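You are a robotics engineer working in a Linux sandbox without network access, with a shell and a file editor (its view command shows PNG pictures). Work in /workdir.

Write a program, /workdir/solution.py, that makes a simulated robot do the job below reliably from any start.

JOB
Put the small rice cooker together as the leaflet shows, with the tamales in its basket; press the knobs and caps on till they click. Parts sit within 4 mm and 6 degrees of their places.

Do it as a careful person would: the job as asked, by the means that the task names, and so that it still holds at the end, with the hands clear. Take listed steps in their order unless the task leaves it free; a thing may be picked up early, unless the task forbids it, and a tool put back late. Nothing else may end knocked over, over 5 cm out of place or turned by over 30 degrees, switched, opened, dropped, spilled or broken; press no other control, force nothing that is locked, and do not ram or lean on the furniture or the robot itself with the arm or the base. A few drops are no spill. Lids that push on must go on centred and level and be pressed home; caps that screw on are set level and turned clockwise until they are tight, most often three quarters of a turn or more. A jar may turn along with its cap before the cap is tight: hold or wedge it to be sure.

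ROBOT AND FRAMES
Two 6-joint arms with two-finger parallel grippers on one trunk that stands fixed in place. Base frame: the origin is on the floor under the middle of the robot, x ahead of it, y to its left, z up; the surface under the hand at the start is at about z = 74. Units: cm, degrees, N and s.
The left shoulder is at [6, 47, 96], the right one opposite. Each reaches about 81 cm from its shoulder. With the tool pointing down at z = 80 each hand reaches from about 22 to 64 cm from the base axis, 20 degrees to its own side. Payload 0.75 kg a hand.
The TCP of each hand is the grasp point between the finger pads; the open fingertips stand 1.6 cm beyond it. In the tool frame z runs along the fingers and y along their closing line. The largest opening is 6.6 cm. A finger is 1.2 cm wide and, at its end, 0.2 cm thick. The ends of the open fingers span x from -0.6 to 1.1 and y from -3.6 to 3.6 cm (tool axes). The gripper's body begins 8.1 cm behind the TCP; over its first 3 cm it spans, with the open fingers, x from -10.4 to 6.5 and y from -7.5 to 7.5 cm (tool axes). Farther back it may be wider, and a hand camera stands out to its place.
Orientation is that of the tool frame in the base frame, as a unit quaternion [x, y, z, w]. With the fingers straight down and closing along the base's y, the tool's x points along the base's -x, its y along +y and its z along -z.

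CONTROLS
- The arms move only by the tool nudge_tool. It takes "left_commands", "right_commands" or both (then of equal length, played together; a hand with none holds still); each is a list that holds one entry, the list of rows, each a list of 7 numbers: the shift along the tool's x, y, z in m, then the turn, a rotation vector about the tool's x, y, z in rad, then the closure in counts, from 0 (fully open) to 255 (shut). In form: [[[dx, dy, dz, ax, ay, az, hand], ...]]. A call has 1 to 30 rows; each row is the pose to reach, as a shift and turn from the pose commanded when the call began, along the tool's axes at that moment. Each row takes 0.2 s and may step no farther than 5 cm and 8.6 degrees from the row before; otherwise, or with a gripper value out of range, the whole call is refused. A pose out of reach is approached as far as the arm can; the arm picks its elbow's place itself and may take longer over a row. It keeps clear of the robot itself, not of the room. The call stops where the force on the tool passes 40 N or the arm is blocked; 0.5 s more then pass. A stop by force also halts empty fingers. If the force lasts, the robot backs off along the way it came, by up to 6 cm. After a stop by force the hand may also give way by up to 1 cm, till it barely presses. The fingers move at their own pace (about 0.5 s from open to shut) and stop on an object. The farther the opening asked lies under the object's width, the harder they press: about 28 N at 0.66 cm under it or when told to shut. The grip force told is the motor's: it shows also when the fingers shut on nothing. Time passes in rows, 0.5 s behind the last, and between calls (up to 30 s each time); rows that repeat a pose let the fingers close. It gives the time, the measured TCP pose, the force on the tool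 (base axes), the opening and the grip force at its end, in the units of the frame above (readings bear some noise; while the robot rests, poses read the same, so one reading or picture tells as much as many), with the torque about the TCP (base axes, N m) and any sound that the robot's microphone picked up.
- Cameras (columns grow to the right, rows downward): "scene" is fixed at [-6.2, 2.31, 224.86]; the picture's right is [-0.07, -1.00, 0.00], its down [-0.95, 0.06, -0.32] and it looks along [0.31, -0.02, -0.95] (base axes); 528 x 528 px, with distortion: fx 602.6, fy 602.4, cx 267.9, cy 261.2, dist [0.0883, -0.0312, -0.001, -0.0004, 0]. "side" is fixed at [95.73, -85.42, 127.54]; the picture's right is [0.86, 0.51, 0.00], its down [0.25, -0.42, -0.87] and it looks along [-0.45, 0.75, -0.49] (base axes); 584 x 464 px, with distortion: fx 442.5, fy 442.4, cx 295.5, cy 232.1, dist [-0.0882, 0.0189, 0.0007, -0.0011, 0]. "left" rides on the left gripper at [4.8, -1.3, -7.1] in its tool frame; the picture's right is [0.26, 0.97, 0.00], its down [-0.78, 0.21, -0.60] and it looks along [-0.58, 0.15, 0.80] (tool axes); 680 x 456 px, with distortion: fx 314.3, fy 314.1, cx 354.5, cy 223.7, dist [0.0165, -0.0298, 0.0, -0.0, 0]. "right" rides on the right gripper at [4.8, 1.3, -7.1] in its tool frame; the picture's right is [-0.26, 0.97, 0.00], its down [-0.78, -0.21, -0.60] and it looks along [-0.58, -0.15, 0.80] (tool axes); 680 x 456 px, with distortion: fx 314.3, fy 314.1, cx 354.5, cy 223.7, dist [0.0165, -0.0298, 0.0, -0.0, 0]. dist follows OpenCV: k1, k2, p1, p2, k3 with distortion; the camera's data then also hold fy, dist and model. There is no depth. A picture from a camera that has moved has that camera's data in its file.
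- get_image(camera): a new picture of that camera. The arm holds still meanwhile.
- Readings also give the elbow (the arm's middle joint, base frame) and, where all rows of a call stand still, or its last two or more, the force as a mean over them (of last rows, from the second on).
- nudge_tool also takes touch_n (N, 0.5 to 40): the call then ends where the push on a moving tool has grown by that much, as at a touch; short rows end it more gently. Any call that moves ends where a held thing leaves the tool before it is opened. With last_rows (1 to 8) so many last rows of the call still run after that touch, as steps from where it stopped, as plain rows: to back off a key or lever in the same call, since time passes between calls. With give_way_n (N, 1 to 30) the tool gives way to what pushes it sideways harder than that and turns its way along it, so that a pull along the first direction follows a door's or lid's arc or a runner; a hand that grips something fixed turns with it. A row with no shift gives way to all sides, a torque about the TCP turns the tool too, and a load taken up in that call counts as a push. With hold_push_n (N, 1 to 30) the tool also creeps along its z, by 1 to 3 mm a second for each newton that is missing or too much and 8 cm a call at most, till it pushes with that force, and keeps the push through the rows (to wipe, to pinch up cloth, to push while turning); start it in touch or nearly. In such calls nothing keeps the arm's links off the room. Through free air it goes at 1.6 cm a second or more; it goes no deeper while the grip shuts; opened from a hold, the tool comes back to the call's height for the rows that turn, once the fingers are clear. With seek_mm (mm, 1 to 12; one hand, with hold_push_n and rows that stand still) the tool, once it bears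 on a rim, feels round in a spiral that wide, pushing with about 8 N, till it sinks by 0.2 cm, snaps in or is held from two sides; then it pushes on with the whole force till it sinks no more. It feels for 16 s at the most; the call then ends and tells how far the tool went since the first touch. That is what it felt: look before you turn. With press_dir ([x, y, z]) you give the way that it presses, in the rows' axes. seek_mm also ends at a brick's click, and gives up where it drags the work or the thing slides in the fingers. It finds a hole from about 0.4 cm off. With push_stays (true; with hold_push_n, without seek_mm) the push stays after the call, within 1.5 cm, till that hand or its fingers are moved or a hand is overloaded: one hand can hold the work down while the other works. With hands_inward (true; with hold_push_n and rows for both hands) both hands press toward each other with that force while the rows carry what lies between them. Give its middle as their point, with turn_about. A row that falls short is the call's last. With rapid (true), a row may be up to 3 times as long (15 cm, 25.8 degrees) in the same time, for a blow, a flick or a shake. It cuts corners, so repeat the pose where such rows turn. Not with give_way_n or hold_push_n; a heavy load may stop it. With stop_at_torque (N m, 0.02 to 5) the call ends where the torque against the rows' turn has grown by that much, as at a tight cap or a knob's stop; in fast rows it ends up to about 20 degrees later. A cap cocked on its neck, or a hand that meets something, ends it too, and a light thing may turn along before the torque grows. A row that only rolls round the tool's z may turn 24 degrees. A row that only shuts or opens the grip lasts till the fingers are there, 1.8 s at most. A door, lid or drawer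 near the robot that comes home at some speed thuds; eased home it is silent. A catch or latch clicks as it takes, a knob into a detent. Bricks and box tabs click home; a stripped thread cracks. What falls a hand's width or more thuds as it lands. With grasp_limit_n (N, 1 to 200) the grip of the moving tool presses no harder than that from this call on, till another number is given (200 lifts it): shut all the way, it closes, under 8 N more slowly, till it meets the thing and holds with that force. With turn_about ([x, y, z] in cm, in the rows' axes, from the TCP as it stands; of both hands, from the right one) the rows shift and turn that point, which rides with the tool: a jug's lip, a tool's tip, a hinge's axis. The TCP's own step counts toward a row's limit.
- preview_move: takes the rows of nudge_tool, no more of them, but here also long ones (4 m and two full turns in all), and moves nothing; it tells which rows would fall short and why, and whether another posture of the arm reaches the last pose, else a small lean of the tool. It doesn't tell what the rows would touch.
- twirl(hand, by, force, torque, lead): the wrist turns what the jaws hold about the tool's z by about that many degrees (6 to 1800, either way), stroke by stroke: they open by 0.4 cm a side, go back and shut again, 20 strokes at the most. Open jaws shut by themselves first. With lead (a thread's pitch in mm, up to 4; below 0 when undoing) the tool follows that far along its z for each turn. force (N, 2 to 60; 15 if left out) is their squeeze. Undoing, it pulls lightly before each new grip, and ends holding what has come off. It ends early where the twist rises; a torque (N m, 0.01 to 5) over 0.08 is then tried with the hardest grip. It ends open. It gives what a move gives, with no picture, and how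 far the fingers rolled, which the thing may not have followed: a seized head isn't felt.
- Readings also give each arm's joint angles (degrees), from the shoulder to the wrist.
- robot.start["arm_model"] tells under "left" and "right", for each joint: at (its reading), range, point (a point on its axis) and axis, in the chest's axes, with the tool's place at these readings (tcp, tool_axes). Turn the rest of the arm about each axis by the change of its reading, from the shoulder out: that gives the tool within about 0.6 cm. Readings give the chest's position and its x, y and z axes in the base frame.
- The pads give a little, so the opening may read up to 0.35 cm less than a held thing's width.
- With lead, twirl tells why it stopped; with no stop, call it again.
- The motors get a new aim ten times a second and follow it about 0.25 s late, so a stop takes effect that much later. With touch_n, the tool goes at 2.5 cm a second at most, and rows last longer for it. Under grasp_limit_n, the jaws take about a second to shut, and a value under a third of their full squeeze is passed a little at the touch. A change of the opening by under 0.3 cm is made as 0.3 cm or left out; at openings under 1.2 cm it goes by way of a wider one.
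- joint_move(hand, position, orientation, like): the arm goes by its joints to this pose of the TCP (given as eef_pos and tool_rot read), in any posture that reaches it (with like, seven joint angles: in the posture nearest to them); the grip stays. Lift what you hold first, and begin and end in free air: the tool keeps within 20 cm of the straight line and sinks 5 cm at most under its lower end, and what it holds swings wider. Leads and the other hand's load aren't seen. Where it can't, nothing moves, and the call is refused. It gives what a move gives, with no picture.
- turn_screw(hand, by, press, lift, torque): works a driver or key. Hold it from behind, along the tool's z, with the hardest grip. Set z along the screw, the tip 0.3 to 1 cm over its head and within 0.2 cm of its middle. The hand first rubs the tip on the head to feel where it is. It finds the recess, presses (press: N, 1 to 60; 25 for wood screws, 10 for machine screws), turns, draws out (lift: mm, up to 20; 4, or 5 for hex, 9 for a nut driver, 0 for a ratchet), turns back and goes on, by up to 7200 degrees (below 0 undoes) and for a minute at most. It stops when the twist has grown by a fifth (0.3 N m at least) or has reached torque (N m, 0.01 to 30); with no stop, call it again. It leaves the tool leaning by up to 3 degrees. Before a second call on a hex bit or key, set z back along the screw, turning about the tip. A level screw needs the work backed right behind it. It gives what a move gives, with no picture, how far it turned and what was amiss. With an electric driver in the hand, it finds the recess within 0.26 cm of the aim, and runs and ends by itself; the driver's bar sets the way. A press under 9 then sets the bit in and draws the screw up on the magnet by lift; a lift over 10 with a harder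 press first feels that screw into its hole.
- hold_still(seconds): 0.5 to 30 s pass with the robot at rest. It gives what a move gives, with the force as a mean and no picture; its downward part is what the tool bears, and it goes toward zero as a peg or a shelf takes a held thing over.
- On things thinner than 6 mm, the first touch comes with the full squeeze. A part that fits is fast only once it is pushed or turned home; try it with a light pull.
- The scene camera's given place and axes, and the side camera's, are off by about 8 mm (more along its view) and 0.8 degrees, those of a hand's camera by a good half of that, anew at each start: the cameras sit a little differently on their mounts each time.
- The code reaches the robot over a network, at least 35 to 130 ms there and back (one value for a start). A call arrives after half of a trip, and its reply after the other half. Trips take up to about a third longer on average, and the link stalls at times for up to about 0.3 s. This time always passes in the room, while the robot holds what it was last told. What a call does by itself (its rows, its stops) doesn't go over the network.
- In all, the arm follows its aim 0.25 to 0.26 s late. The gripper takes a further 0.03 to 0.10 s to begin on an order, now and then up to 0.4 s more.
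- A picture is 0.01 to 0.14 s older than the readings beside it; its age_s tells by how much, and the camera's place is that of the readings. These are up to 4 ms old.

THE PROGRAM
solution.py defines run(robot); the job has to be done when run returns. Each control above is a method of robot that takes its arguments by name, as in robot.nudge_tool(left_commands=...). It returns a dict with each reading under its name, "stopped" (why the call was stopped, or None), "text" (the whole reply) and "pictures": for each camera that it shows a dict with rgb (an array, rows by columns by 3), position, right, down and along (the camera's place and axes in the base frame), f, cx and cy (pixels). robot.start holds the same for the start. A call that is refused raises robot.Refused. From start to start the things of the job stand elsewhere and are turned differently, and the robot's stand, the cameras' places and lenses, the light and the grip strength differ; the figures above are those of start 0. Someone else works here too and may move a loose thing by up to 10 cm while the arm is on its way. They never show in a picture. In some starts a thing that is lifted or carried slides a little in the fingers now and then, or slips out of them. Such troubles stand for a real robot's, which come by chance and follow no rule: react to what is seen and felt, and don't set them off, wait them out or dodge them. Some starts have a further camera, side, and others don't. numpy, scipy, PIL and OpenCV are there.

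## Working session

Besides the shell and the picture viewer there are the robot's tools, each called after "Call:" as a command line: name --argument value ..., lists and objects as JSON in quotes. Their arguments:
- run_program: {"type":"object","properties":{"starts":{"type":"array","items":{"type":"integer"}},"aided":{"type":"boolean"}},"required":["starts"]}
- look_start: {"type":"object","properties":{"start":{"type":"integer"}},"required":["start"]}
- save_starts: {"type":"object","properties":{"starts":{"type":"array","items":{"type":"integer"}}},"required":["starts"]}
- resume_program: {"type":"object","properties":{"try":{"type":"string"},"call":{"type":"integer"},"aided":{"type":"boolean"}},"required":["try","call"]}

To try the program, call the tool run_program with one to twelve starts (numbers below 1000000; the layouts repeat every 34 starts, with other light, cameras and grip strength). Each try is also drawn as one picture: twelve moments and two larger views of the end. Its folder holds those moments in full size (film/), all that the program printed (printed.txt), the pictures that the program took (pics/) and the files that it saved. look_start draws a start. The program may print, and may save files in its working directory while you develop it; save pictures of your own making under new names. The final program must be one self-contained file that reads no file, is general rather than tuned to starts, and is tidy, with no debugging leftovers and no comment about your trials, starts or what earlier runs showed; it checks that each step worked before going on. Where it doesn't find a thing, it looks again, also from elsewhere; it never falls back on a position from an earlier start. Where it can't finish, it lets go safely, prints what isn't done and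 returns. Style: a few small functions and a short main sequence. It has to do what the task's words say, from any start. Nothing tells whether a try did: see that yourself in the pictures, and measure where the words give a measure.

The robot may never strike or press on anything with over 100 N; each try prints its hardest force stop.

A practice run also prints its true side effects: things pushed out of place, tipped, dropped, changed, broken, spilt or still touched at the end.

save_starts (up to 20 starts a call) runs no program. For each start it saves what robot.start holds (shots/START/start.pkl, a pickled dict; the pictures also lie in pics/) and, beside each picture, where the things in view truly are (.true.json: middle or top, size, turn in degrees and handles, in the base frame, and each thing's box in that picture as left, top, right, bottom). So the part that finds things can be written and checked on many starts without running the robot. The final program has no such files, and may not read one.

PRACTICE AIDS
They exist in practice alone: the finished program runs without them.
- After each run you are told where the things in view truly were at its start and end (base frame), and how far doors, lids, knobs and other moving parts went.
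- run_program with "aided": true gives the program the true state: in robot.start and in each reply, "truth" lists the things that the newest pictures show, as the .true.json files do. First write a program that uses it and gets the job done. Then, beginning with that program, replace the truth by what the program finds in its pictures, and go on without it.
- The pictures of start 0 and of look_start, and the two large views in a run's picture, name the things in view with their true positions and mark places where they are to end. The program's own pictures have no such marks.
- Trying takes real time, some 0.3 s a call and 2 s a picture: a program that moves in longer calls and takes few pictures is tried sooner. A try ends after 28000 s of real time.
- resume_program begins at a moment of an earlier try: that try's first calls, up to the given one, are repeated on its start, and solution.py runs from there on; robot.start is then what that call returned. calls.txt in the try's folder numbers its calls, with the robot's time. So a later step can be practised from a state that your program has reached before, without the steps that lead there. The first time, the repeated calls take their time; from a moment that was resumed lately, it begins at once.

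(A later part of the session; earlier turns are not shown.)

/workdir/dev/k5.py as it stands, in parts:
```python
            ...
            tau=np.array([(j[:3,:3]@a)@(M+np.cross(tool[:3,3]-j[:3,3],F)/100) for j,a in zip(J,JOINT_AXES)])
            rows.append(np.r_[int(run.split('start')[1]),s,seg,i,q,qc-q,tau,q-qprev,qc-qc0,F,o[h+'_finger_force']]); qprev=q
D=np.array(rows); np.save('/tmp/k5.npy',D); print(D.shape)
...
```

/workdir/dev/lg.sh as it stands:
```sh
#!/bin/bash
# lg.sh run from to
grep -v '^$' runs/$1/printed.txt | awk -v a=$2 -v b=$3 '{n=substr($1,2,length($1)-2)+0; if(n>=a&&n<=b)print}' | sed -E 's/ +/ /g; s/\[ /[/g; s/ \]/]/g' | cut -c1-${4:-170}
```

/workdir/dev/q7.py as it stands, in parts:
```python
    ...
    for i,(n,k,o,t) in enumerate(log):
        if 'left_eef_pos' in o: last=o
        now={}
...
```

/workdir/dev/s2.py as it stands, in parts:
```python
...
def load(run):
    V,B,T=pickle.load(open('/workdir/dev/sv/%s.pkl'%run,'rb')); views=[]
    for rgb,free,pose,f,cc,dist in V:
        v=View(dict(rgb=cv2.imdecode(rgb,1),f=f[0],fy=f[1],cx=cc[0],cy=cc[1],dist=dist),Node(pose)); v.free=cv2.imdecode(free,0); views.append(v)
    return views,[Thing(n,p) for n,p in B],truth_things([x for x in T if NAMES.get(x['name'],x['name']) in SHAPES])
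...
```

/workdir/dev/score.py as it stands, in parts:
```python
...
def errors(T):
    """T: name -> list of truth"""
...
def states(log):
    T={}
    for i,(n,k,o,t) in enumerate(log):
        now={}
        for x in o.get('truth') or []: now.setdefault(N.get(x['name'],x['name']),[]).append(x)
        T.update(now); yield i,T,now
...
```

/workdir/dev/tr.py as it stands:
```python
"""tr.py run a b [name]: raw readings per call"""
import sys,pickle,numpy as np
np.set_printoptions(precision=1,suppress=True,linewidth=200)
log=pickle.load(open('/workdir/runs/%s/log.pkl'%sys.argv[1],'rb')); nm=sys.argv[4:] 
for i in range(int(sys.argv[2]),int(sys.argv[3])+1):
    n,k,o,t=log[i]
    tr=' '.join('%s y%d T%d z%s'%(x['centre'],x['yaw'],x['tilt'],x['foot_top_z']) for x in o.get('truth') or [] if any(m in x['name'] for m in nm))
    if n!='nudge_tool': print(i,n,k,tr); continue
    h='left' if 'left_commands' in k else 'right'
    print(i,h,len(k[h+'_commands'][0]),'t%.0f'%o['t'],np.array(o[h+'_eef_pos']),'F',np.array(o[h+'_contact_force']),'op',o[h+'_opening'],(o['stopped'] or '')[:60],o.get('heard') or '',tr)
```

Call:
run_program --starts '[3,13,16,22,24,31,70,51]' --aided true

```text
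start 3: the program ran to its end; ended at 748 s after 461 calls; force stops 0; side effects: none; picture: runs/018_start3/film.png
truly, at the start (base frame, cm): small cooker body middle [53.0, 3.3, 79.7], turned -89.0 degrees; small inner pot middle [61.6, 26.6, 79.1], turned -86.0 degrees; steamer basket middle [60.2, -21.2, 76.9], turned -90.0 degrees; tamale middle [39.6, 21.6, 75.5], turned -86.0 degrees; tamale middle [44.7, 21.9, 75.5], turned -86.0 degrees; tamale middle [49.8, 22.2, 75.5], turned -86.0 degrees; inner lid middle [43.0, -43.3, 77.0], turned 160.0 degrees; outer lid middle [45.3, 38.9, 76.4], turned -86.0 degrees; float valve middle [42.1, 55.5, 75.3], turned 54.0 degrees; drip cup middle [37.5, -18.5, 76.8], turned -136.0 degrees; paddle holder middle [45.8, -17.5, 77.4], turned -90.0 degrees; rice paddle middle [76.2, -40.1, 82.5], turned 160.0 degrees; lid knob middle [61.6, 43.8, 75.5], turned 89.0 degrees; vent cap middle [63.3, -48.7, 74.8], turned -131.0 degrees; timer knob middle [36.2, -5.7, 74.9], turned 125.0 degrees; button cap middle [68.7, 38.4, 75.2], turned 32.0 degrees
truly, at the end (base frame, cm): small cooker body middle [52.9, 3.3, 79.7], turned -89.0 degrees; small inner pot middle [55.6, 3.2, 82.7], turned -176.0 degrees; steamer basket middle [55.5, 3.3, 89.1], turned -89.0 degrees; tamale middle [55.4, 3.3, 89.0], turned -89.0 degrees; tamale middle [59.8, 3.4, 89.0], turned -89.0 degrees; tamale middle [51.4, 3.3, 89.0], turned -88.0 degrees; inner lid middle [55.4, 3.3, 93.5], turned -80.0 degrees; outer lid middle [55.4, 3.3, 93.1], turned -91.0 degrees; float valve middle [55.5, 8.8, 93.6], turned -37.0 degrees; drip cup middle [47.2, 12.4, 81.6], turned -155.0 degrees; paddle holder middle [47.3, -6.3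, 80.9], turned -180.0 degrees; rice paddle middle [47.3, -6.4, 86.9], turned 141.0 degrees; lid knob middle [55.4, 3.3, 96.2], turned 83.0 degrees; vent cap middle [55.3, -2.2, 94.4], turned -30.0 degrees; timer knob middle [42.7, 5.6, 78.9], turned 145.0 degrees; button cap middle [42.8, 0.4, 78.8], turned 41.0 degrees

start 13: the program ran to its end; ended at 921 s after 583 calls; force stops 0; side effects: none; picture: runs/018_start13/film.png
truly, at the start (base frame, cm): small cooker body middle [53.5, 1.5, 79.7], turned -90.0 degrees; small inner pot middle [60.4, 27.0, 79.1], turned -90.0 degrees; steamer basket middle [60.2, -21.2, 76.9], turned -90.0 degrees; tamale middle [33.3, 26.3, 75.1], turned 92.0 degrees; tamale middle [35.7, 16.5, 75.4], turned 68.0 degrees; tamale middle [48.3, 23.5, 75.5], turned -90.0 degrees; inner lid middle [40.0, -40.1, 77.0], turned 1.0 degrees; outer lid middle [45.0, 40.4, 76.4], turned -90.0 degrees; float valve middle [65.5, 44.0, 75.7], turned -77.0 degrees; drip cup middle [34.3, -28.1, 76.6], turned -88.0 degrees; paddle holder middle [37.1, -15.5, 77.4], turned 12.0 degrees; rice paddle middle [44.0, -24.1, 82.9], turned 173.0 degrees; lid knob middle [67.3, 54.9, 75.1], turned -38.0 degrees; vent cap middle [72.5, -49.9, 74.8], turned 180.0 degrees; timer knob middle [36.9, -4.6, 74.9], turned -33.0 degrees; button cap middle [70.0, 40.7, 74.8], turned 53.0 degrees
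truly, at the end (base frame, cm): small cooker body middle [50.4, 6.5, 79.7], turned -79.0 degrees; small inner pot middle [52.9, 6.9, 82.7], turned -167.0 degrees; steamer basket middle [52.8, 6.9, 89.1], turned -79.0 degrees; tamale middle [53.0, 7.0, 89.0], turned 101.0 degrees; tamale middle [57.1, 7.5, 89.0], turned -79.0 degrees; tamale middle [48.7, 6.1, 89.0], turned -79.0 degrees; inner lid middle [52.9, 6.8, 93.5], turned -49.0 degrees; outer lid middle [52.9, 6.9, 93.1], turned -77.0 degrees; float valve middle [51.7, 12.2, 93.6], turned -158.0 degrees; drip cup middle [43.1, 14.3, 81.6], turned 155.0 degrees; paddle holder middle [46.6, -3.9, 80.9], turned -74.0 degrees; rice paddle middle [46.6, -4.0, 86.9], turned -30.0 degrees; lid knob middle [52.9, 6.8, 96.2], turned -117.0 degrees; vent cap middle [54.1, 1.5, 94.4], turned -168.0 degrees; timer knob middle [39.9, 7.0, 78.9], turned -61.0 degrees; button cap middle [40.9, 1.9, 78.8], turned 54.0 degrees

start 16: the program ran to its end; ended at 857 s after 522 calls; force stops 1, the hardest at 47 N; side effects: none; picture: runs/018_start16/film.png
truly, at the start (base frame, cm): small cooker body middle [53.9, 2.5, 79.7], turned -84.0 degrees; small inner pot middle [58.4, 26.5, 79.1], turned -91.0 degrees; steamer basket middle [67.5, -29.8, 76.9], turned 60.0 degrees; tamale middle [36.3, 22.6, 75.5], turned -86.0 degrees; tamale middle [41.2, 23.2, 75.5], turned -91.0 degrees; tamale middle [46.3, 23.1, 75.5], turned -91.0 degrees; inner lid middle [41.0, -37.1, 77.0], turned -164.0 degrees; outer lid middle [38.6, 44.6, 76.3], turned 6.0 degrees; float valve middle [65.9, 52.0, 75.3], turned -88.0 degrees; drip cup middle [34.5, 6.4, 76.4], turned -122.0 degrees; paddle holder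 middle [36.3, -6.8, 77.0], turned 68.0 degrees; rice paddle middle [74.5, -47.1, 82.5], turned 164.0 degrees; lid knob middle [58.8, 48.8, 75.5], turned 103.0 degrees; vent cap middle [66.1, -53.4, 74.8], turned -37.0 degrees; timer knob middle [33.5, -13.0, 74.9], turned -154.0 degrees; button cap middle [66.6, 38.9, 75.2], turned -166.0 degrees
truly, at the end (base frame, cm): small cooker body middle [48.0, 3.6, 79.7], turned -56.0 degrees; small inner pot middle [50.4, 5.1, 82.7], turned -168.0 degrees; steamer basket middle [50.5, 5.1, 89.1], turned 122.0 degrees; tamale middle [50.4, 5.0, 89.0], turned -56.0 degrees; tamale middle [54.0, 7.3, 89.0], turned -57.0 degrees; tamale middle [46.8, 2.7, 89.0], turned -56.0 degrees; inner lid middle [50.4, 5.1, 93.5], turned -47.0 degrees; outer lid middle [50.3, 5.2, 93.1], turned -56.0 degrees; float valve middle [47.3, 9.7, 93.6], turned -131.0 degrees; drip cup middle [38.1, 7.9, 81.6], turned -178.0 degrees; paddle holder middle [48.5, -7.4, 80.9], turned 11.0 degrees; rice paddle middle [48.5, -7.4, 86.9], turned 172.0 degrees; lid knob middle [50.4, 5.1, 96.2], turned -61.0 degrees; vent cap middle [53.5, 0.6, 94.4], turned -41.0 degrees; timer knob middle [38.2, -0.1, 78.9], turned 150.0 degrees; button cap middle [41.1, -4.4, 78.8], turned -103.0 degrees

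start 22: the program ran to its end; ended at 789 s after 481 calls; force stops 0; side effects: none; picture: runs/018_start22/film.png
truly, at the start (base frame, cm): small cooker body middle [53.6, -0.9, 79.7], turned -85.0 degrees; small inner pot middle [59.5, 23.8, 79.1], turned -87.0 degrees; steamer basket middle [67.6, -26.7, 76.9], turned -74.0 degrees; tamale middle [35.2, 9.6, 75.1], turned 88.0 degrees; tamale middle [42.5, 19.5, 75.5], turned -87.0 degrees; tamale middle [47.6, 19.7, 75.5], turned -87.0 degrees; inner lid middle [42.7, -49.0, 77.0], turned -139.0 degrees; outer lid middle [43.5, 36.4, 76.4], turned -87.0 degrees; float valve middle [55.8, 45.7, 75.7], turned -59.0 degrees; drip cup middle [34.7, -20.3, 76.6], turned -141.0 degrees; paddle holder middle [42.1, -18.9, 77.4], turned 74.0 degrees; rice paddle middle [53.3, -23.9, 82.9], turned -75.0 degrees; lid knob middle [64.2, 50.5, 75.1], turned -101.0 degrees; vent cap middle [58.8, -51.2, 74.8], turned 160.0 degrees; timer knob middle [36.4, -11.9, 74.9], turned -58.0 degrees; button cap middle [59.1, 41.1, 75.2], turned 56.0 degrees
truly, at the end (base frame, cm): small cooker body middle [46.3, 2.5, 79.7], turned -55.0 degrees; small inner pot middle [48.7, 3.8, 82.7], turned -142.0 degrees; steamer basket middle [48.8, 3.8, 89.1], turned -55.0 degrees; tamale middle [48.7, 3.7, 89.0], turned 125.0 degrees; tamale middle [52.1, 6.3, 89.0], turned -55.0 degrees; tamale middle [45.3, 1.6, 89.0], turned -55.0 degrees; inner lid middle [48.7, 3.8, 93.5], turned -43.0 degrees; outer lid middle [48.7, 3.8, 93.1], turned -57.0 degrees; float valve middle [45.7, 8.5, 93.6], turned -124.0 degrees; drip cup middle [36.5, 6.6, 81.6], turned -116.0 degrees; paddle holder middle [47.0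, -8.5, 80.9], turned 19.0 degrees; rice paddle middle [47.0, -8.5, 86.9], turned -7.0 degrees; lid knob middle [48.7, 3.8, 96.2], turned -156.0 degrees; vent cap middle [51.7, -0.8, 94.4], turned 133.0 degrees; timer knob middle [36.5, -1.4, 78.9], turned -113.0 degrees; button cap middle [39.5, -5.6, 78.8], turned 82.0 degrees

start 24: the program ran to its end; ended at 705 s after 455 calls; force stops 0; side effects: none; picture: runs/018_start24/film.png
truly, at the start (base frame, cm): small cooker body middle [53.0, 4.9, 79.7], turned -89.0 degrees; small inner pot middle [60.4, 27.0, 79.1], turned -90.0 degrees; steamer basket middle [71.8, -19.9, 76.9], turned -111.0 degrees; tamale middle [35.4, 17.9, 75.4], turned 61.0 degrees; tamale middle [43.2, 23.5, 75.5], turned -90.0 degrees; tamale middle [48.3, 23.5, 75.5], turned -90.0 degrees; inner lid middle [52.7, -45.3, 76.9], turned -95.0 degrees; outer lid middle [45.0, 40.4, 76.4], turned -90.0 degrees; float valve middle [64.9, 52.1, 75.3], turned -100.0 degrees; drip cup middle [35.4, -7.4, 76.4], turned 94.0 degrees; paddle holder middle [34.8, 5.4, 77.0], turned 64.0 degrees; rice paddle middle [45.9, -16.9, 82.9], turned 143.0 degrees; lid knob middle [61.0, 46.7, 75.5], turned 93.0 degrees; vent cap middle [44.3, -31.9, 75.2], turned -142.0 degrees; timer knob middle [55.5, -14.7, 75.3], turned 86.0 degrees; button cap middle [45.9, 56.3, 74.8], turned 46.0 degrees
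truly, at the end (base frame, cm): small cooker body middle [53.0, 4.9, 79.7], turned -89.0 degrees; small inner pot middle [55.6, 4.8, 82.7], turned -179.0 degrees; steamer basket middle [55.7, 4.8, 89.1], turned -90.0 degrees; tamale middle [55.7, 4.9, 89.0], turned 91.0 degrees; tamale middle [60.0, 5.0, 89.0], turned -88.0 degrees; tamale middle [51.6, 4.8, 89.0], turned -88.0 degrees; inner lid middle [55.6, 4.8, 93.5], turned -122.0 degrees; outer lid middle [55.6, 4.9, 93.1], turned -89.0 degrees; float valve middle [55.4, 10.4, 93.6], turned 170.0 degrees; drip cup middle [47.1, 14.0, 81.6], turned 55.0 degrees; paddle holder middle [47.5, -4.7, 80.9], turned -26.0 degrees; rice paddle middle [47.5, -4.7, 86.9], turned 139.0 degrees; lid knob middle [55.6, 4.8, 96.2], turned 1.0 degrees; vent cap middle [55.7, -0.6, 94.4], turned 170.0 degrees; timer knob middle [42.7, 7.2, 78.9], turned 17.0 degrees; button cap middle [42.8, 2.0, 78.8], turned -44.0 degrees

start 31: the program ran to its end; ended at 778 s after 482 calls; force stops 0; side effects: none; picture: runs/018_start31/film.png
truly, at the start (base frame, cm): small cooker body middle [48.8, -2.3, 79.7], turned -101.0 degrees; small inner pot middle [55.4, 22.0, 79.1], turned -90.0 degrees; steamer basket middle [55.2, -26.2, 76.9], turned -90.0 degrees; tamale middle [33.1, 18.5, 75.5], turned -90.0 degrees; tamale middle [38.2, 18.5, 75.5], turned -90.0 degrees; tamale middle [43.3, 18.5, 75.5], turned -90.0 degrees; inner lid middle [36.0, -48.8, 77.0], turned -128.0 degrees; outer lid middle [40.0, 35.4, 76.4], turned -90.0 degrees; float valve middle [65.4, 46.8, 75.3], turned -78.0 degrees; drip cup middle [29.2, -23.3, 76.4], turned -160.0 degrees; paddle holder middle [71.2, -14.7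, 77.0], turned 130.0 degrees; rice paddle middle [73.1, -45.4, 82.5], turned 162.0 degrees; lid knob middle [62.1, 37.0, 75.5], turned -15.0 degrees; vent cap middle [68.5, -22.4, 74.8], turned -85.0 degrees; timer knob middle [30.5, 0.7, 74.9], turned 24.0 degrees; button cap middle [34.3, 50.3, 74.8], turned -93.0 degrees
truly, at the end (base frame, cm): small cooker body middle [48.8, -2.3, 79.7], turned -101.0 degrees; small inner pot middle [51.3, -2.9, 82.7], turned 170.0 degrees; steamer basket middle [51.3, -2.9, 89.1], turned -102.0 degrees; tamale middle [55.5, -3.6, 89.0], turned -102.0 degrees; inner lid middle [51.2, -2.9, 93.5], turned -28.0 degrees; outer lid middle [51.2, -2.9, 93.1], turned -99.0 degrees; float valve middle [52.0, 2.6, 93.6], turned -180.0 degrees; drip cup middle [45.0, 7.7, 81.6], turned -171.0 degrees; paddle holder middle [41.3, -10.6, 80.9], turned 90.0 degrees; rice paddle middle [41.3, -10.7, 86.9], turned -53.0 degrees; lid knob middle [51.2, -2.9, 96.2], turned -117.0 degrees; vent cap middle [50.3, -8.3, 94.4], turned -102.0 degrees; timer knob middle [39.3, 2.1, 78.9], turned -76.0 degrees; button cap middle [38.2, -3.0, 78.8], turned 167.0 degrees; pot mat middle [47.4, 29.0, 74.7], turned -90.0 degrees; lid mat middle [47.4, -33.0, 75.9], turned -90.0 degrees

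start 70: the program ran to its end; ended at 856 s after 537 calls; force stops 0; side effects: none; picture: runs/018_start70/film.png
truly, at the start (base frame, cm): small cooker body middle [37.5, 2.2, 79.7], turned 2.0 degrees; small inner pot middle [50.4, 27.0, 79.1], turned -90.0 degrees; steamer basket middle [50.2, -21.2, 76.9], turned -90.0 degrees; tamale middle [28.1, 23.5, 75.5], turned -90.0 degrees; tamale middle [33.2, 23.5, 75.5], turned -90.0 degrees; tamale middle [38.3, 23.5, 75.5], turned -90.0 degrees; inner lid middle [31.7, -41.3, 77.0], turned 88.0 degrees; outer lid middle [35.0, 40.4, 76.4], turned -90.0 degrees; float valve middle [59.4, 56.9, 75.3], turned -89.0 degrees; drip cup middle [47.2, -34.1, 76.8], turned 176.0 degrees; paddle holder middle [55.1, 3.0, 77.0], turned -108.0 degrees; rice paddle middle [45.2, -51.5, 82.5], turned 27.0 degrees; lid knob middle [57.2, 41.9, 75.5], turned 52.0 degrees; vent cap middle [27.6, -23.9, 75.2], turned 117.0 degrees; timer knob middle [36.9, -22.7, 75.3], turned -118.0 degrees; button cap middle [50.1, 38.8, 75.2], turned -49.0 degrees
truly, at the end (base frame, cm): small cooker body middle [40.9, 4.7, 79.7], turned -39.0 degrees; small inner pot middle [42.7, 6.7, 82.7], turned -129.0 degrees; steamer basket middle [42.7, 6.7, 89.1], turned -40.0 degrees; tamale middle [42.6, 6.6, 89.0], turned -38.0 degrees; tamale middle [39.9, 3.4, 89.0], turned -39.0 degrees; tamale middle [45.3, 9.9, 89.0], turned 141.0 degrees; inner lid middle [42.6, 6.8, 93.5], turned -151.0 degrees; outer lid middle [42.5, 6.8, 93.1], turned -37.0 degrees; float valve middle [38.1, 10.2, 93.6], turned -126.0 degrees; drip cup middle [30.1, 6.0, 81.6], turned 137.0 degrees; paddle holder middle [44.5, -5.8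, 80.9], turned -99.0 degrees; rice paddle middle [44.5, -5.8, 86.9], turned 9.0 degrees; lid knob middle [42.6, 6.8, 96.2], turned 14.0 degrees; vent cap middle [46.9, 3.5, 94.4], turned 61.0 degrees; timer knob middle [32.5, -1.7, 78.9], turned -101.0 degrees; button cap middle [36.6, -5.0, 78.8], turned 13.0 degrees

start 51: the program ran to its end; ended at 975 s after 567 calls; force stops 0; side effects: none; picture: runs/018_start51/film.png
truly, at the start (base frame, cm): small cooker body middle [50.4, 9.3, 79.7], turned 91.0 degrees; small inner pot middle [57.3, 31.5, 79.1], turned -89.0 degrees; steamer basket middle [55.2, -16.2, 76.9], turned -90.0 degrees; tamale middle [35.1, 27.7, 75.5], turned -89.0 degrees; tamale middle [40.2, 27.7, 75.5], turned -89.0 degrees; tamale middle [45.3, 27.8, 75.5], turned -89.0 degrees; inner lid middle [36.1, -36.5, 77.0], turned 179.0 degrees; outer lid middle [41.7, 44.7, 76.4], turned -89.0 degrees; float valve middle [59.4, 41.4, 75.7], turned -150.0 degrees; drip cup middle [29.9, -16.6, 76.6], turned 128.0 degrees; paddle holder middle [31.6, 17.3, 77.0], turned 131.0 degrees; rice paddle middle [70.3, -38.3, 82.5], turned 146.0 degrees; lid knob middle [60.8, 55.1, 75.4], turned 133.0 degrees; vent cap middle [52.3, -47.5, 74.8], turned -27.0 degrees; timer knob middle [32.2, 9.9, 74.9], turned -119.0 degrees; button cap middle [54.9, 44.3, 75.2], turned -89.0 degrees
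truly, at the end (base frame, cm): small cooker body middle [45.6, 8.4, 79.7], turned -4.0 degrees; small inner pot middle [46.1, 11.2, 82.7], turned -91.0 degrees; steamer basket middle [46.1, 11.1, 89.1], turned -3.0 degrees; tamale middle [46.1, 15.2, 89.0], turned 177.0 degrees; tamale middle [45.6, 6.8, 89.0], turned -3.0 degrees; inner lid middle [46.0, 11.0, 93.5], turned -53.0 degrees; outer lid middle [45.9, 11.0, 93.1], turned -3.0 degrees; float valve middle [40.4, 11.4, 93.6], turned -150.0 degrees; drip cup middle [36.0, 3.4, 81.6], turned -25.0 degrees; paddle holder middle [54.7, 2.0, 80.9], turned 155.0 degrees; rice paddle middle [54.8, 2.1, 86.9], turned -133.0 degrees; lid knob middle [46.0, 11.0, 96.2], turned -71.0 degrees; vent cap middle [51.4, 10.8, 94.4], turned -109.0 degrees; timer knob middle [42.4, -1.6, 78.9], turned -102.0 degrees; button cap middle [47.6, -2.0, 78.8], turned -94.0 degrees; lid mat middle [47.4, -23.0, 75.9], turned -90.0 degrees
```

```bash
cd /workdir; python dev/score.py 018; for s in 3 13 16 22 24 31 70 51; do echo "== $s"; grep -E "TROUBLE|Giving|Not done|put together|Traceback|search| stand " runs/018_start$s/printed.txt | cut -c1-170; done
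```

```text
13   15 ta1 2.5
16   15 
22   15 
24   15 
3    15 
31   15 
51   15 ta1 2.6 ta1 2.9 ta0 3.2 pae 1.4/3
70   15 
== 3
[40] TROUBLE the timer knob is not where it was
[47] search timer knob 2 0.68
The rice cooker is put together.
== 13
[37] stand [53.45  7.12] -75.0 []
[199] TROUBLE the left arm was stopped: stopped in row 6 (left hand): the held thing left the tool; the commanded pose is now the measured one
[209] search tamale 2 0.4
Not done, or not well in place: tamale.
== 16
[37] stand [50.89  5.95] -54.0 []
[89] TROUBLE the left arm was stopped: stopped in row 5 (left hand): the force on the tool passed its limit at 47 N (the readings are from after the stop); the commanded 
[119] TROUBLE the pot is not where it was
[127] search pot 2 0.66
The rice cooker is put together.
== 22
[37] stand [48.9   3.82] -55.0 []
The rice cooker is put together.
== 24
The rice cooker is put together.
== 31
The rice cooker is put together.
== 70
[37] stand [41.97  6.39] -42.0 []
The rice cooker is put together.
== 51
[37] stand [45.95  6.42] -44.0 []
[55] stand [45.77  6.93] -59.0 []
[75] stand [46.69  3.74] -67.0 []
[94] stand [45.56  3.37] -71.0 []
The rice cooker is put together.
```

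```bash
cd /workdir && cat > dev/ta.py <<'EOF'
"""tamale errors, averaged over all readings after the last tamale was let go: ta.py RUN..."""
from score import *
np.set_printoptions(precision=2,suppress=True,linewidth=200)
A=[]
for R in sys.argv[1:]:
  for run in sorted(glob.glob('/workdir/runs/%s_start*'%R)):
    log=pickle.load(open(run+'/log.pkl','rb')); H={}
    for i,T,now in states(log):
        if 'body' not in T or 'tamale' not in now or 'basket' not in now: continue
        for k,v in errors(T).items():
            if k.startswith('tamale'): H.setdefault(k,[]).append(np.r_[v[0],v[1]])
    E=[np.mean(H[k][-8:],0) for k in sorted(H)]; A.append(E)
    print(run.split('/')[-1].ljust(12),*E)
A=np.array([a for a in A if len(a)==3]); print('mean',*A.mean(0)); print('sd',*A.std(0))
EOF
cd dev; python ta.py 017 018; ./lg.sh 2>/dev/null; cd ..; dev/lg.sh 018_start16 60 128 200 | grep -v cooker | tail -42
```

```text
017_start10  [-0.03 -0.06  0.   -1.  ] [ 0.2  -0.01  0.    0.  ] [0.03 0.06 0.   0.  ]
017_start15  [ 0.22 -0.06  0.   -2.  ] [0.  0.1 0.  0. ] [-0.03 -0.04  0.    0.  ]
017_start17  [-0.1  -0.09  0.    1.  ] [-0.03 -0.28  0.    1.  ] [-0.09 -0.32  0.    1.  ]
017_start2   [-0.02  0.04  0.    0.  ] [ 0.04 -0.22  0.    0.  ] [ 0.06 -0.26  0.    1.  ]
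017_start32  [-0.   -0.06  0.    1.  ] [0. 0. 0. 1.] [0.   0.06 0.   0.  ]
017_start38  [0.05 0.04 0.   0.  ] [-0.1 -0.   0.   0. ] [ 0.15 -0.03  0.    1.  ]
017_start40  [ 0.24 -0.07  0.    1.  ] [ 0.01 -0.14  0.    1.  ] [ 0.21 -0.17  0.    1.  ]
017_start7   [ 0.05  0.14  0.   -2.  ] [ 0.1  -0.02  0.    0.  ] [-0.05 -0.14  0.   -1.  ]
018_start13  [0.   0.06 0.   0.  ] [-0.06  0.22  0.    0.  ] [0.23 0.1  0.   0.  ]
018_start16  [0.01 0.11 0.   1.  ] [-0.03  0.14  0.    2.  ] [-0.07  0.17  0.    2.  ]
018_start22  [-0.21  0.11  0.    0.  ] [ 0.02 -0.14  0.    0.  ] [-0.16 -0.1   0.    0.  ]
018_start24  [-0.    0.14  0.    2.  ] [-0.1  0.   0.   1. ] [-0.2   0.06  0.    2.  ]
018_start3   [-0.07  0.14  0.    1.  ] [-0.  -0.1  0.   0. ] [-0.02  0.06  0.    0.  ]
018_start31  [0.07 0.06 0.   0.  ] [0. 0. 0. 1.] [-0.19  0.01  0.    0.  ]
018_start51  [-0.27 -0.08  0.    0.  ] [-0.29 -0.12  0.    0.  ] [-0.21 -0.15  0.    0.  ]
018_start70  [-0.02 -0.09  0.    1.  ] [-0.01 -0.14  0.    2.  ] [-0.07 -0.12  0.    1.  ]
mean [-0.    0.02  0.    0.19] [-0.02 -0.04  0.    0.56] [-0.03 -0.05  0.    0.5 ]
sd [0.13 0.09 0.   1.07] [0.1  0.13 0.   0.7 ] [0.13 0.13 0.   0.79]
[60] pick timer knob 0.60/0.39 | err [0.15 -0.01 -0.02] T0
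[63] pick timer knob 0.67/0.44 | err [0.16 -0.06 -0.04] T0
[64] grip 2.57 31.2 [0.01 0.16 -0.17] [-4.5, -4.0, 3.3]
[66] held timer knob 0.59/0.15 | err [0.26 -0.08 0.03] T0 hand [-0.11 -0. -0.02] [-0. 0.1 0.]
[69] held timer knob 0.53/0.28 | err [0.05 -0.02 0.04] T0 hand [-0.11 -0. -0.03] [-0. 0.3 0.]
[69] over timer knob 0.00/0.28 off [0.05 -0.06 3.29] t0.1 y0.0 | err [0.05 -0.02 0.04] T0 z7.3 hand [-0.11 -0. -0.03] [-0. 0.3 0.]
[71] held timer knob 0.53/0.39 | err [0.09 -0.02 -0.01] T1 hand [-0.11 0. -0.03] [-0. 0.6 0.]
[71] over timer knob 0.00/0.39 off [-0.07 0.06 2.24] t0.1 y0.0 | err [0.09 -0.02 -0.01] T1 z6.3 hand [-0.11 0. -0.03] [-0. 0.6 0.]
[74] peck [0.02 -0.02 0.29] of 0.78 F 3.0 [1.3, 1.7, 2.6]
[75] down timer knob 0.00 off [-0.02 0.05 0.1] t0.3 y0.0 hand [-0.11 0. -0.03] [-0. 0.6 0.]
[76] push 8 [0.04 0.06 0.08] [-3.0, -5.8, 13.3]
[77] heard snap
[77] push 15 [0.02 0.02 -0.03] [-2.0, -4.9, 20.6]
[81] placed timer knob 0.59/0.47 off [-0.01 -0.03 -0.02] t0.0 y0.0 | err [0.05 -0.06 0.03] T0 z4.0
[81] final timer knob 0.00 off [-0.01 -0.04 -0.01] t0.0 y0.0 | err [0.04 -0.07 0.04] T0 z4.0
[81] checkpoint 81 t=169
[81] plan button cap left 0.02 True tilt 30.0 lean 0.0 0.0 -0.2
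[86] pick button cap 0.55/0.38 | err [-0.25 -0.04 -0.04] T0
[89] TROUBLE the left arm was stopped: stopped in row 5 (left hand): the force on the tool passed its limit at 47 N (the readings are from after the stop); the commanded pose is now the measured one
[92] checkpoint 92 t=190
[92] plan button cap left 1.09 True tilt 35.0 lean 0.0 0.0 -0.1
[95] pick button cap 0.61/0.40 | err [-0.23 -0.04 -0.05] T0
[97] pick button cap 0.50/0.27 | err [-0.23 -0.04 -0.05] T0
[98] grip 1.99 31.6 [0.09 0.05 -0.12] [-11.3, -0.5, 2.9]
[100] held button cap 0.57/0.25 | err [-0.29 -0.01 -0.1] T2 hand [-0.08 -0.01 -0.07] [0. -0.1 -0.]
[104] held button cap 0.60/0.51 | err [0.13 0.06 -0.01] T1 hand [-0.05 -0.01 -0.09] [0.1 -0.1 -0.]
[104] over button cap 0.00/0.51 off [-0.13 0.15 2.97] t0.6 y0.0 | err [0.13 0.06 -0.01] T1 z7.0 hand [-0.05 -0.01 -0.09] [0.1 -0.1 -0.]
[106] held button cap 0.59/0.49 | err [0.17 0.02 -0.04] T1 hand [-0.04 -0. -0.1] [0.1 -0.1 -0.1]
[106] over button cap 0.00/0.49 off [-0.11 -0.1 2.04] t0.3 y0.0 | err [0.17 0.02 -0.04] T1 z6.1 hand [-0.04 -0. -0.1] [0.1 -0.1 -0.1]
[109] peck [0.09 0.01 0.3] of 0.78 F 2.3 [-4.1, 7.1, 2.7]
[110] down button cap 0.00 off [0.01 0.02 0.09] t0.2 y0.0 hand [-0.04 -0. -0.1] [0.1 -0.1 -0.1]
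[111] heard snap
[111] push 8 [0.04 0.01 -0.05] [-4.2, 10.1, 11.4]
[115] placed button cap 0.68/0.60 off [-0.01 -0.02 -0.01] t0.0 y0.0 | err [0.07 -0.01 0.01] T0 z4.0
[115] final button cap 0.00 off [-0.01 -0.03 -0.] t0.0 y0.0 | err [0.06 -0.02 0.01] T0 z4.0
[115] checkpoint 115 t=223
[115] plan pot left 0.0 True tilt 20.0 lean 0.0 0.4 -6.4
[119] pick pot 0.05/0.13 | err [5.36 -0.87 -0.07] T0
[119] TROUBLE the pot is not where it was
[127] search pot 2 0.66
[127] checkpoint 127 t=244
[127] plan pot left 0.06 True tilt 30.0 lean 0.0 0.4 -7.4
```

```bash
cd /workdir && python dev/tr.py 018_start16 82 98 "button cap"; dev/lg.sh 018_start13 190 300 200 | grep -vE "cooker|pick|grip" | cut -c1-175 | head -70
```

```text
82 right 13 t173 [ 21.9 -27.8 106.1] F [5.1 4.4 1.8] op 4.28   [66.6, 38.9, 75.2] y-166 T0 z[74.4, 76.0]
83 left 2 t174 [ 21.8  28.1 106. ] F [ 1.4 -3.3  2.8] op 5.1   [66.6, 38.9, 75.2] y-166 T0 z[74.4, 76.0]
84 left 14 t178 [58.8 33.  98.9] F [-11.7   0.7  -2.1] op 5.1   [66.6, 38.9, 75.2] y-166 T0 z[74.4, 76.0]
85 left 9 t180 [64.9 41.3 81.5] F [-9.4  1.4  4.2] op 5.06   [66.6, 38.9, 75.2] y-166 T0 z[74.4, 76.0]
86 get_image {'camera': 'left'} [66.6, 38.9, 75.2] y-166 T0 z[74.4, 76.0]
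87 left 8 t183 [66.9 39.7 78.4] F [-15.9   6.4  18.7] op 5.1   [66.6, 38.9, 75.2] y-166 T0 z[74.4, 76.0]
88 left 5 t184 [67.4 39.7 78.5] F [-14.3   9.9  26.4] op 5.1   [66.6, 38.9, 75.2] y-166 T0 z[74.4, 76.0]
89 left 5 t186 [67.3 39.7 78.4] F [-6.  -0.5  0.1] op 5.1 stopped in row 5 (left hand): the force on the tool passed i  [66.6, 38.9, 75.2] y-166 T0 z[74.4, 76.0]
90 left 2 t187 [67.3 39.7 78.5] F [-5.2  0.5  0.8] op 5.1   [66.6, 38.9, 75.2] y-166 T0 z[74.4, 76.0]
91 left 8 t189 [65.1 41.3 82.2] F [12.5 -0.1 -4.8] op 5.1   [66.6, 38.9, 75.2] y-166 T0 z[74.4, 76.0]
92 right 2 t190 [ 21.8 -27.9 106. ] F [-0.4 -0.7  0.5] op 4.28   [66.6, 38.9, 75.2] y-166 T0 z[74.4, 76.0]
93 left 2 t192 [65.1 41.3 82.2] F [11.  -0.3 -4. ] op 5.1   [66.6, 38.9, 75.2] y-166 T0 z[74.4, 76.0]
94 left 8 t194 [65.7 41.8 81. ] F [-14.7  -1.9   2.3] op 5.1   [66.6, 38.9, 75.2] y-166 T0 z[74.4, 76.0]
95 get_image {'camera': 'left'} [66.6, 38.9, 75.2] y-166 T0 z[74.4, 76.0]
96 left 7 t196 [66.6 39.2 76.7] F [-12.2  -0.4   3.6] op 5.1   [66.6, 38.9, 75.2] y-166 T0 z[74.4, 76.0]
97 get_image {'camera': 'left'} [66.6, 38.9, 75.2] y-166 T0 z[74.4, 76.0]
98 left 2 t198 [66.7 39.2 76.8] F [-11.3  -0.5   2.9] op 1.99   [66.7, 38.9, 75.3] y-167 T2 z[74.5, 76.2]
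[190] placed basket 0.72/0.61 off [0.06 -0.07 -0.06] t0.6 y0.4 | err [-0.04 0.03 -0.03] T0 dy-0 z8.6
[190] final basket 0.15 off [0.02 -0.07 -0.01] t0.2 y0.4 | err [-0.07 0.02 0.01] T0 dy-0 z8.6
[190] checkpoint 190 t=314
[190] plan tamale left 3.02 True tilt 35.0 lean 7.0 0.1 0.3
[199] TROUBLE the left arm was stopped: stopped in row 6 (left hand): the held thing left the tool; the commanded pose is now the measured one
[209] search tamale 2 0.4
[209] checkpoint 209 t=346
[209] plan tamale left 3.1 True tilt 30.0 lean 7.0 0.1 -0.2
[218] held tamale 0.50/0.30 | err [-0.13 0.09 -0.13] T4 dy1 hand [-0.03 -0.03 0.07] [-0.2 -0.4 -0.2]
[224] held tamale 0.71/0.07 | err [-0.16 -0.02 0.12] T7 dy0 hand [-0.01 -0.03 -0.] [0.1 0. -0.2]
[224] over tamale 0.00/0.07 off [-0.08 -0.17 2.85] t6.6 y0.6 | err [-0.1 -0.04 0.16] T7 dy0 z3.6 hand [-0.01 -0.03 -0.] [0.1 0. -0.2]
[227] held tamale 0.69/0.08 | err [-0.19 -0.04 0.05] T7 dy1 hand [-0.01 -0.02 0.02] [0.5 -0.2 -0.1]
[227] over tamale 0.00/0.08 off [-0.14 0.23 1.88] t6.7 y0.3 | err [-0.14 -0.05 0.09] T7 dy1 z2.6 hand [-0.01 -0.02 0.02] [0.5 -0.2 -0.1]
[229] down tamale 0.00 off [0.09 -0.21 0.22] t6.9 y0.1 hand [-0.01 -0.02 0.02] [0.5 -0.2 -0.1]
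[231] held tamale 0.63/0.04 | err [-0.19 -0.06 -0.03] T7 dy0 hand [0.01 -0.02 0.08] [0.4 -0. -0.]
[231] over tamale 0.00/0.04 off [0.07 -0.25 0.1] t7.0 y0.2 | err [-0.13 -0.08 0.01] T7 dy0 z1.1 hand [0.01 -0.02 0.08] [0.4 -0. -0.]
[235] held tamale 0.57/0.04 | err [-0.19 -0.02 -0.06] T8 dy1 hand [0.01 -0.02 0.07] [0.4 0.3 0.1]
[235] over tamale 0.00/0.04 off [0.06 0.22 0.36] t7.5 y0.4 | err [-0.14 -0.03 -0.02] T8 dy1 z1.3 hand [0.01 -0.02 0.07] [0.4 0.3 0.1]
[239] held tamale 0.58/0.04 | err [-0.16 -0.03 0.] T7 dy0 hand [0.01 -0.03 0.03] [0.4 0.9 0.2]
[239] over tamale 0.00/0.04 off [0.06 0.1 0.23] t7.4 y0.1 | err [-0.1 -0.05 0.04] T7 dy0 z1.2 hand [0.01 -0.03 0.03] [0.4 0.9 0.2]
[243] placed tamale 0.67/0.21 off [0.3 0.11 -0.06] t0.1 y0.8 | err [0.01 0.02 -0.13] T0 dy0 z1.2
[243] final tamale 0.81 off [0.31 0.1 -0.03] t0.3 y0.9 | err [0.01 0.02 -0.11] T0 dy0 z1.2
[243] checkpoint 243 t=400
[243] plan tamale left 6.56 True engaged tilt 30.0 lean 7.0 0.1 0.8
[253] held tamale 0.73/0.02 | err [-0.06 -0.01 -0.1] T0 dy-0 hand [0.01 0.01 0.02] [0.2 -0.4 0.3]
[256] held tamale 0.69/0.08 | err [-0.12 0.02 -0.12] T0 dy-0 hand [0.02 -0. -0.03] [0.2 0.1 0.5]
[256] over tamale 0.00/0.08 off [0.19 -0.07 0.29] t0.5 y1.3 | err [-0.07 -0.06 -0.08] T0 dy-0 z1.5 hand [0.02 -0. -0.03] [0.2 0.1 0.5]
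[260] held tamale 0.70/0.06 | err [-0.19 0.07 -0.07] T7 dy0 hand [0.04 -0.02 -0.07] [-0.1 0.1 0.5]
[260] over tamale 0.00/0.06 off [0.03 0.1 0.25] t7.3 y0.3 | err [-0.12 0.05 -0.03] T7 dy0 z1.3 hand [0.04 -0.02 -0.07] [-0.1 0.1 0.5]
[264] placed tamale 0.74/0.30 off [0.22 0.18 -0.07] t0.2 y0.7 | err [0.01 -0.02 -0.15] T0 dy-0 z1.2
[264] final tamale 0.71 off [0.22 0.17 -0.04] t0.3 y0.7 | err [0.01 -0.03 -0.11] T0 dy-0 z1.2
[264] checkpoint 264 t=425
[264] plan tamale left 2.49 True tilt 15.0 lean 0.0 0.0 -1.1
[276] held tamale 0.73/0.28 | err [-0.11 0.13 -0.28] T0 dy0 hand [-0.03 0.01 0.05] [-0.3 0.2 -0.4]
[282] held tamale 0.54/0.26 | err [-0.17 -0.05 0.07] T4 dy-0 hand [0.04 0.01 -0.12] [-0.4 0.2 -0.1]
[282] over tamale 0.00/0.26 off [0.1 -0.1 3.22] t0.3 y0.4 | err [-0.12 -0.06 0.1] T4 dy-0 z4.0 hand [0.04 0.01 -0.12] [-0.4 0.2 -0.1]
[285] held tamale 0.57/0.17 | err [-0.12 0.01 0.11] T3 dy-0 hand [-0.01 0.01 -0.08] [-0.3 0.7 0.1]
[285] over tamale 0.00/0.17 off [-0.12 0.21 1.86] t0.7 y0.1 | err [-0.07 0.01 0.14] T3 dy-0 z2.7 hand [-0.01 0.01 -0.08] [-0.3 0.7 0.1]
[287] down tamale 0.00 off [-0.03 0.1 0.09] t0.2 y0.1 hand [-0.01 0.01 -0.08] [-0.3 0.7 0.1]
[289] held tamale 0.70/0.37 | err [-0.08 -0.02 -0.15] T0 dy0 hand [-0.01 0. 0.09] [-0.6 0.9 0.3]
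[289] over tamale 0.00/0.37 off [0.02 0.06 -0.1] t0.1 y0.2 | err [-0.03 -0.01 -0.12] T0 dy0 z1.2 hand [-0.01 0. 0.09] [-0.6 0.9 0.3]
[293] placed tamale 0.78/0.43 off [-0.02 0.06 -0.1] t0.8 y0.1 | err [0.07 -0.04 -0.23] T0 dy0 z1.2
[293] placed tamale 0.67/0.25 off [0.31 0.17 -0.05] t0.3 y0.5 | err [0.1 -0.03 -0.12] T0 dy-1 z1.2
[293] final tamale 0.41 off [-0.05 0.02 -0.03] t0.2 y0.0 | err [0.02 -0.06 -0.16] T0 dy0 z1.2
[293] checkpoint 293 t=470
[293] plan tamale left 6.36 True engaged tilt 30.0 lean 7.0 0.1 0.8
```

View /workdir/runs/018_start16/d086_pick.jpg

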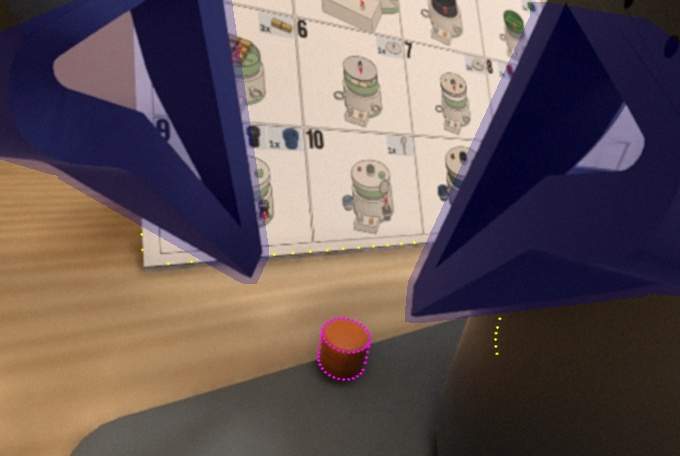

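```bash
cd /workdir && cat > dev/mv.py <<'EOF'
"""things that moved while not held (someone else, or pushed): mv.py RUN..."""
from score import *
for R in sys.argv[1:]:
  for run in sorted(glob.glob('/workdir/runs/%s_start*'%R)):
    try: log=pickle.load(open(run+'/log.pkl','rb'))
    except Exception: continue
    last={}; out=[]; r=log[0][2]
    for i,(n,k,o,t) in enumerate(log):
        if 'left_eef_pos' in o: r=o
        now={}
        for x in o.get('truth') or []: now.setdefault(x['name'],[]).append(x)
        for nm,xs in now.items():
            if nm in last and len(xs)==len(last[nm][1]):
                for x in xs:
                    d,p=min((np.linalg.norm(np.subtract(x['centre'],y['centre'])),y['centre']) for y in last[nm][1])
                    held=any(np.linalg.norm(np.subtract(rr[h+'_eef_pos'],c))<13 and rr[h+'_finger_force']>2.5 for h in('left','right') for rr,c in((r,x['centre']),(last[nm][2],p)))
                    if d>0.9 and not held and p[2]<84: out.append('%d-%d t%.0f %s %s->%s hands %s %s'%(last[nm][0],i,r['t'],nm,p,x['centre'],np.round(r['left_eef_pos']),np.round(r['right_eef_pos'])))
            last[nm]=(i,xs,r)
    if out: print(run.split('/')[-1]); print('\n'.join('   '+s for s in out[:4]))
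EOF
cd dev; python mv.py 018 017 016 015 014 013 012
```

```text
018_start16
   84-85 t180 small inner pot [58.4, 26.5, 79.1]->[56.9, 32.3, 79.1] hands [65. 41. 81.] [ 22. -28. 106.]
   86-87 t183 small inner pot [56.9, 32.3, 79.1]->[56.4, 31.3, 79.3] hands [67. 40. 78.] [ 22. -28. 106.]
018_start3
   38-39 t84 timer knob [36.2, -5.7, 74.9]->[42.6, -7.5, 74.9] hands [34. -6. 81.] [ 22. -28. 106.]
017_start10
   38-39 t87 small cooker body [49.6, 3.2, 79.7]->[55.3, 3.8, 79.7] hands [44.  7. 90.] [ 22. -28. 106.]
   40-41 t88 small cooker body [55.3, 3.8, 79.7]->[59.4, 4.1, 79.7] hands [44.  7. 90.] [ 22. -28. 106.]
017_start38
   484-485 t752 drip cup [39.7, -2.1, 76.4]->[40.2, -7.8, 76.4] hands [38. -2. 84.] [ 22. -28. 106.]
   486-487 t753 drip cup [40.2, -8.5, 76.4]->[40.4, -10.0, 76.4] hands [38. -2. 84.] [ 22. -28. 106.]
016_start10
   102-103 t186 tamale [33.1, 23.5, 75.5]->[32.2, 25.1, 75.5] hands [ 22.  28. 107.] [31.  9. 86.]
016_start2
   38-39 t82 small cooker body [37.5, 2.2, 79.7]->[41.9, 5.4, 79.8] hands [29.  5. 90.] [ 22. -28. 106.]
016_start28
   383-384 t628 paddle holder [39.0, -21.6, 77.4]->[39.4, -25.3, 77.6] hands [ 22.  28. 106.] [ 39. -23.  85.]
   384-385 t628 paddle holder [39.4, -25.3, 77.6]->[39.9, -29.7, 76.3] hands [ 22.  28. 106.] [ 39. -23.  85.]
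   385-386 t630 paddle holder [39.9, -29.7, 76.3]->[40.1, -32.1, 76.2] hands [ 22.  28. 106.] [ 39. -23.  85.]
015_start25
   197-198 t324 tamale [42.6, 20.0, 75.5]->[36.3, 21.2, 75.5] hands [42. 23. 80.] [ 22. -28. 106.]
015_start4
   55-56 t124 small cooker body [55.6, 5.1, 79.7]->[58.7, -2.0, 79.8] hands [54. 13. 89.] [ 22. -28. 106.]
014_start53
   38-39 t82 timer knob [31.0, -12.4, 74.9]->[36.6, -14.0, 74.9] hands [ 22.  28. 106.] [ 31. -14.  81.]
013_start18
   288-289 t422 vent cap [76.3, -33.1, 74.8]->[82.8, -29.8, 74.8] hands [ 22.  28. 106.] [ 72. -31.  80.]
013_start5
   213-214 t317 tamale [29.5, 18.1, 75.1]->[28.4, 18.5, 75.1] hands [ 36.  21. 105.] [ 36. -23. 105.]
   213-214 t317 tamale [29.5, 18.1, 75.1]->[43.3, 23.4, 75.8] hands [ 36.  21. 105.] [ 36. -23. 105.]
   213-214 t317 tamale [29.5, 18.1, 75.1]->[28.6, 9.3, 75.1] hands [ 36.  21. 105.] [ 36. -23. 105.]
012_start18
   220-221 t340 inner lid [37.6, -29.7, 77.0]->[44.3, -27.8, 77.0] hands [ 22.  28. 106.] [ 39. -33.  80.]
012_start8
   209-210 t324 inner lid [39.7, -39.3, 77.0]->[40.0, -30.5, 77.0] hands [ 22.  28. 106.] [ 39. -42.  83.]
```

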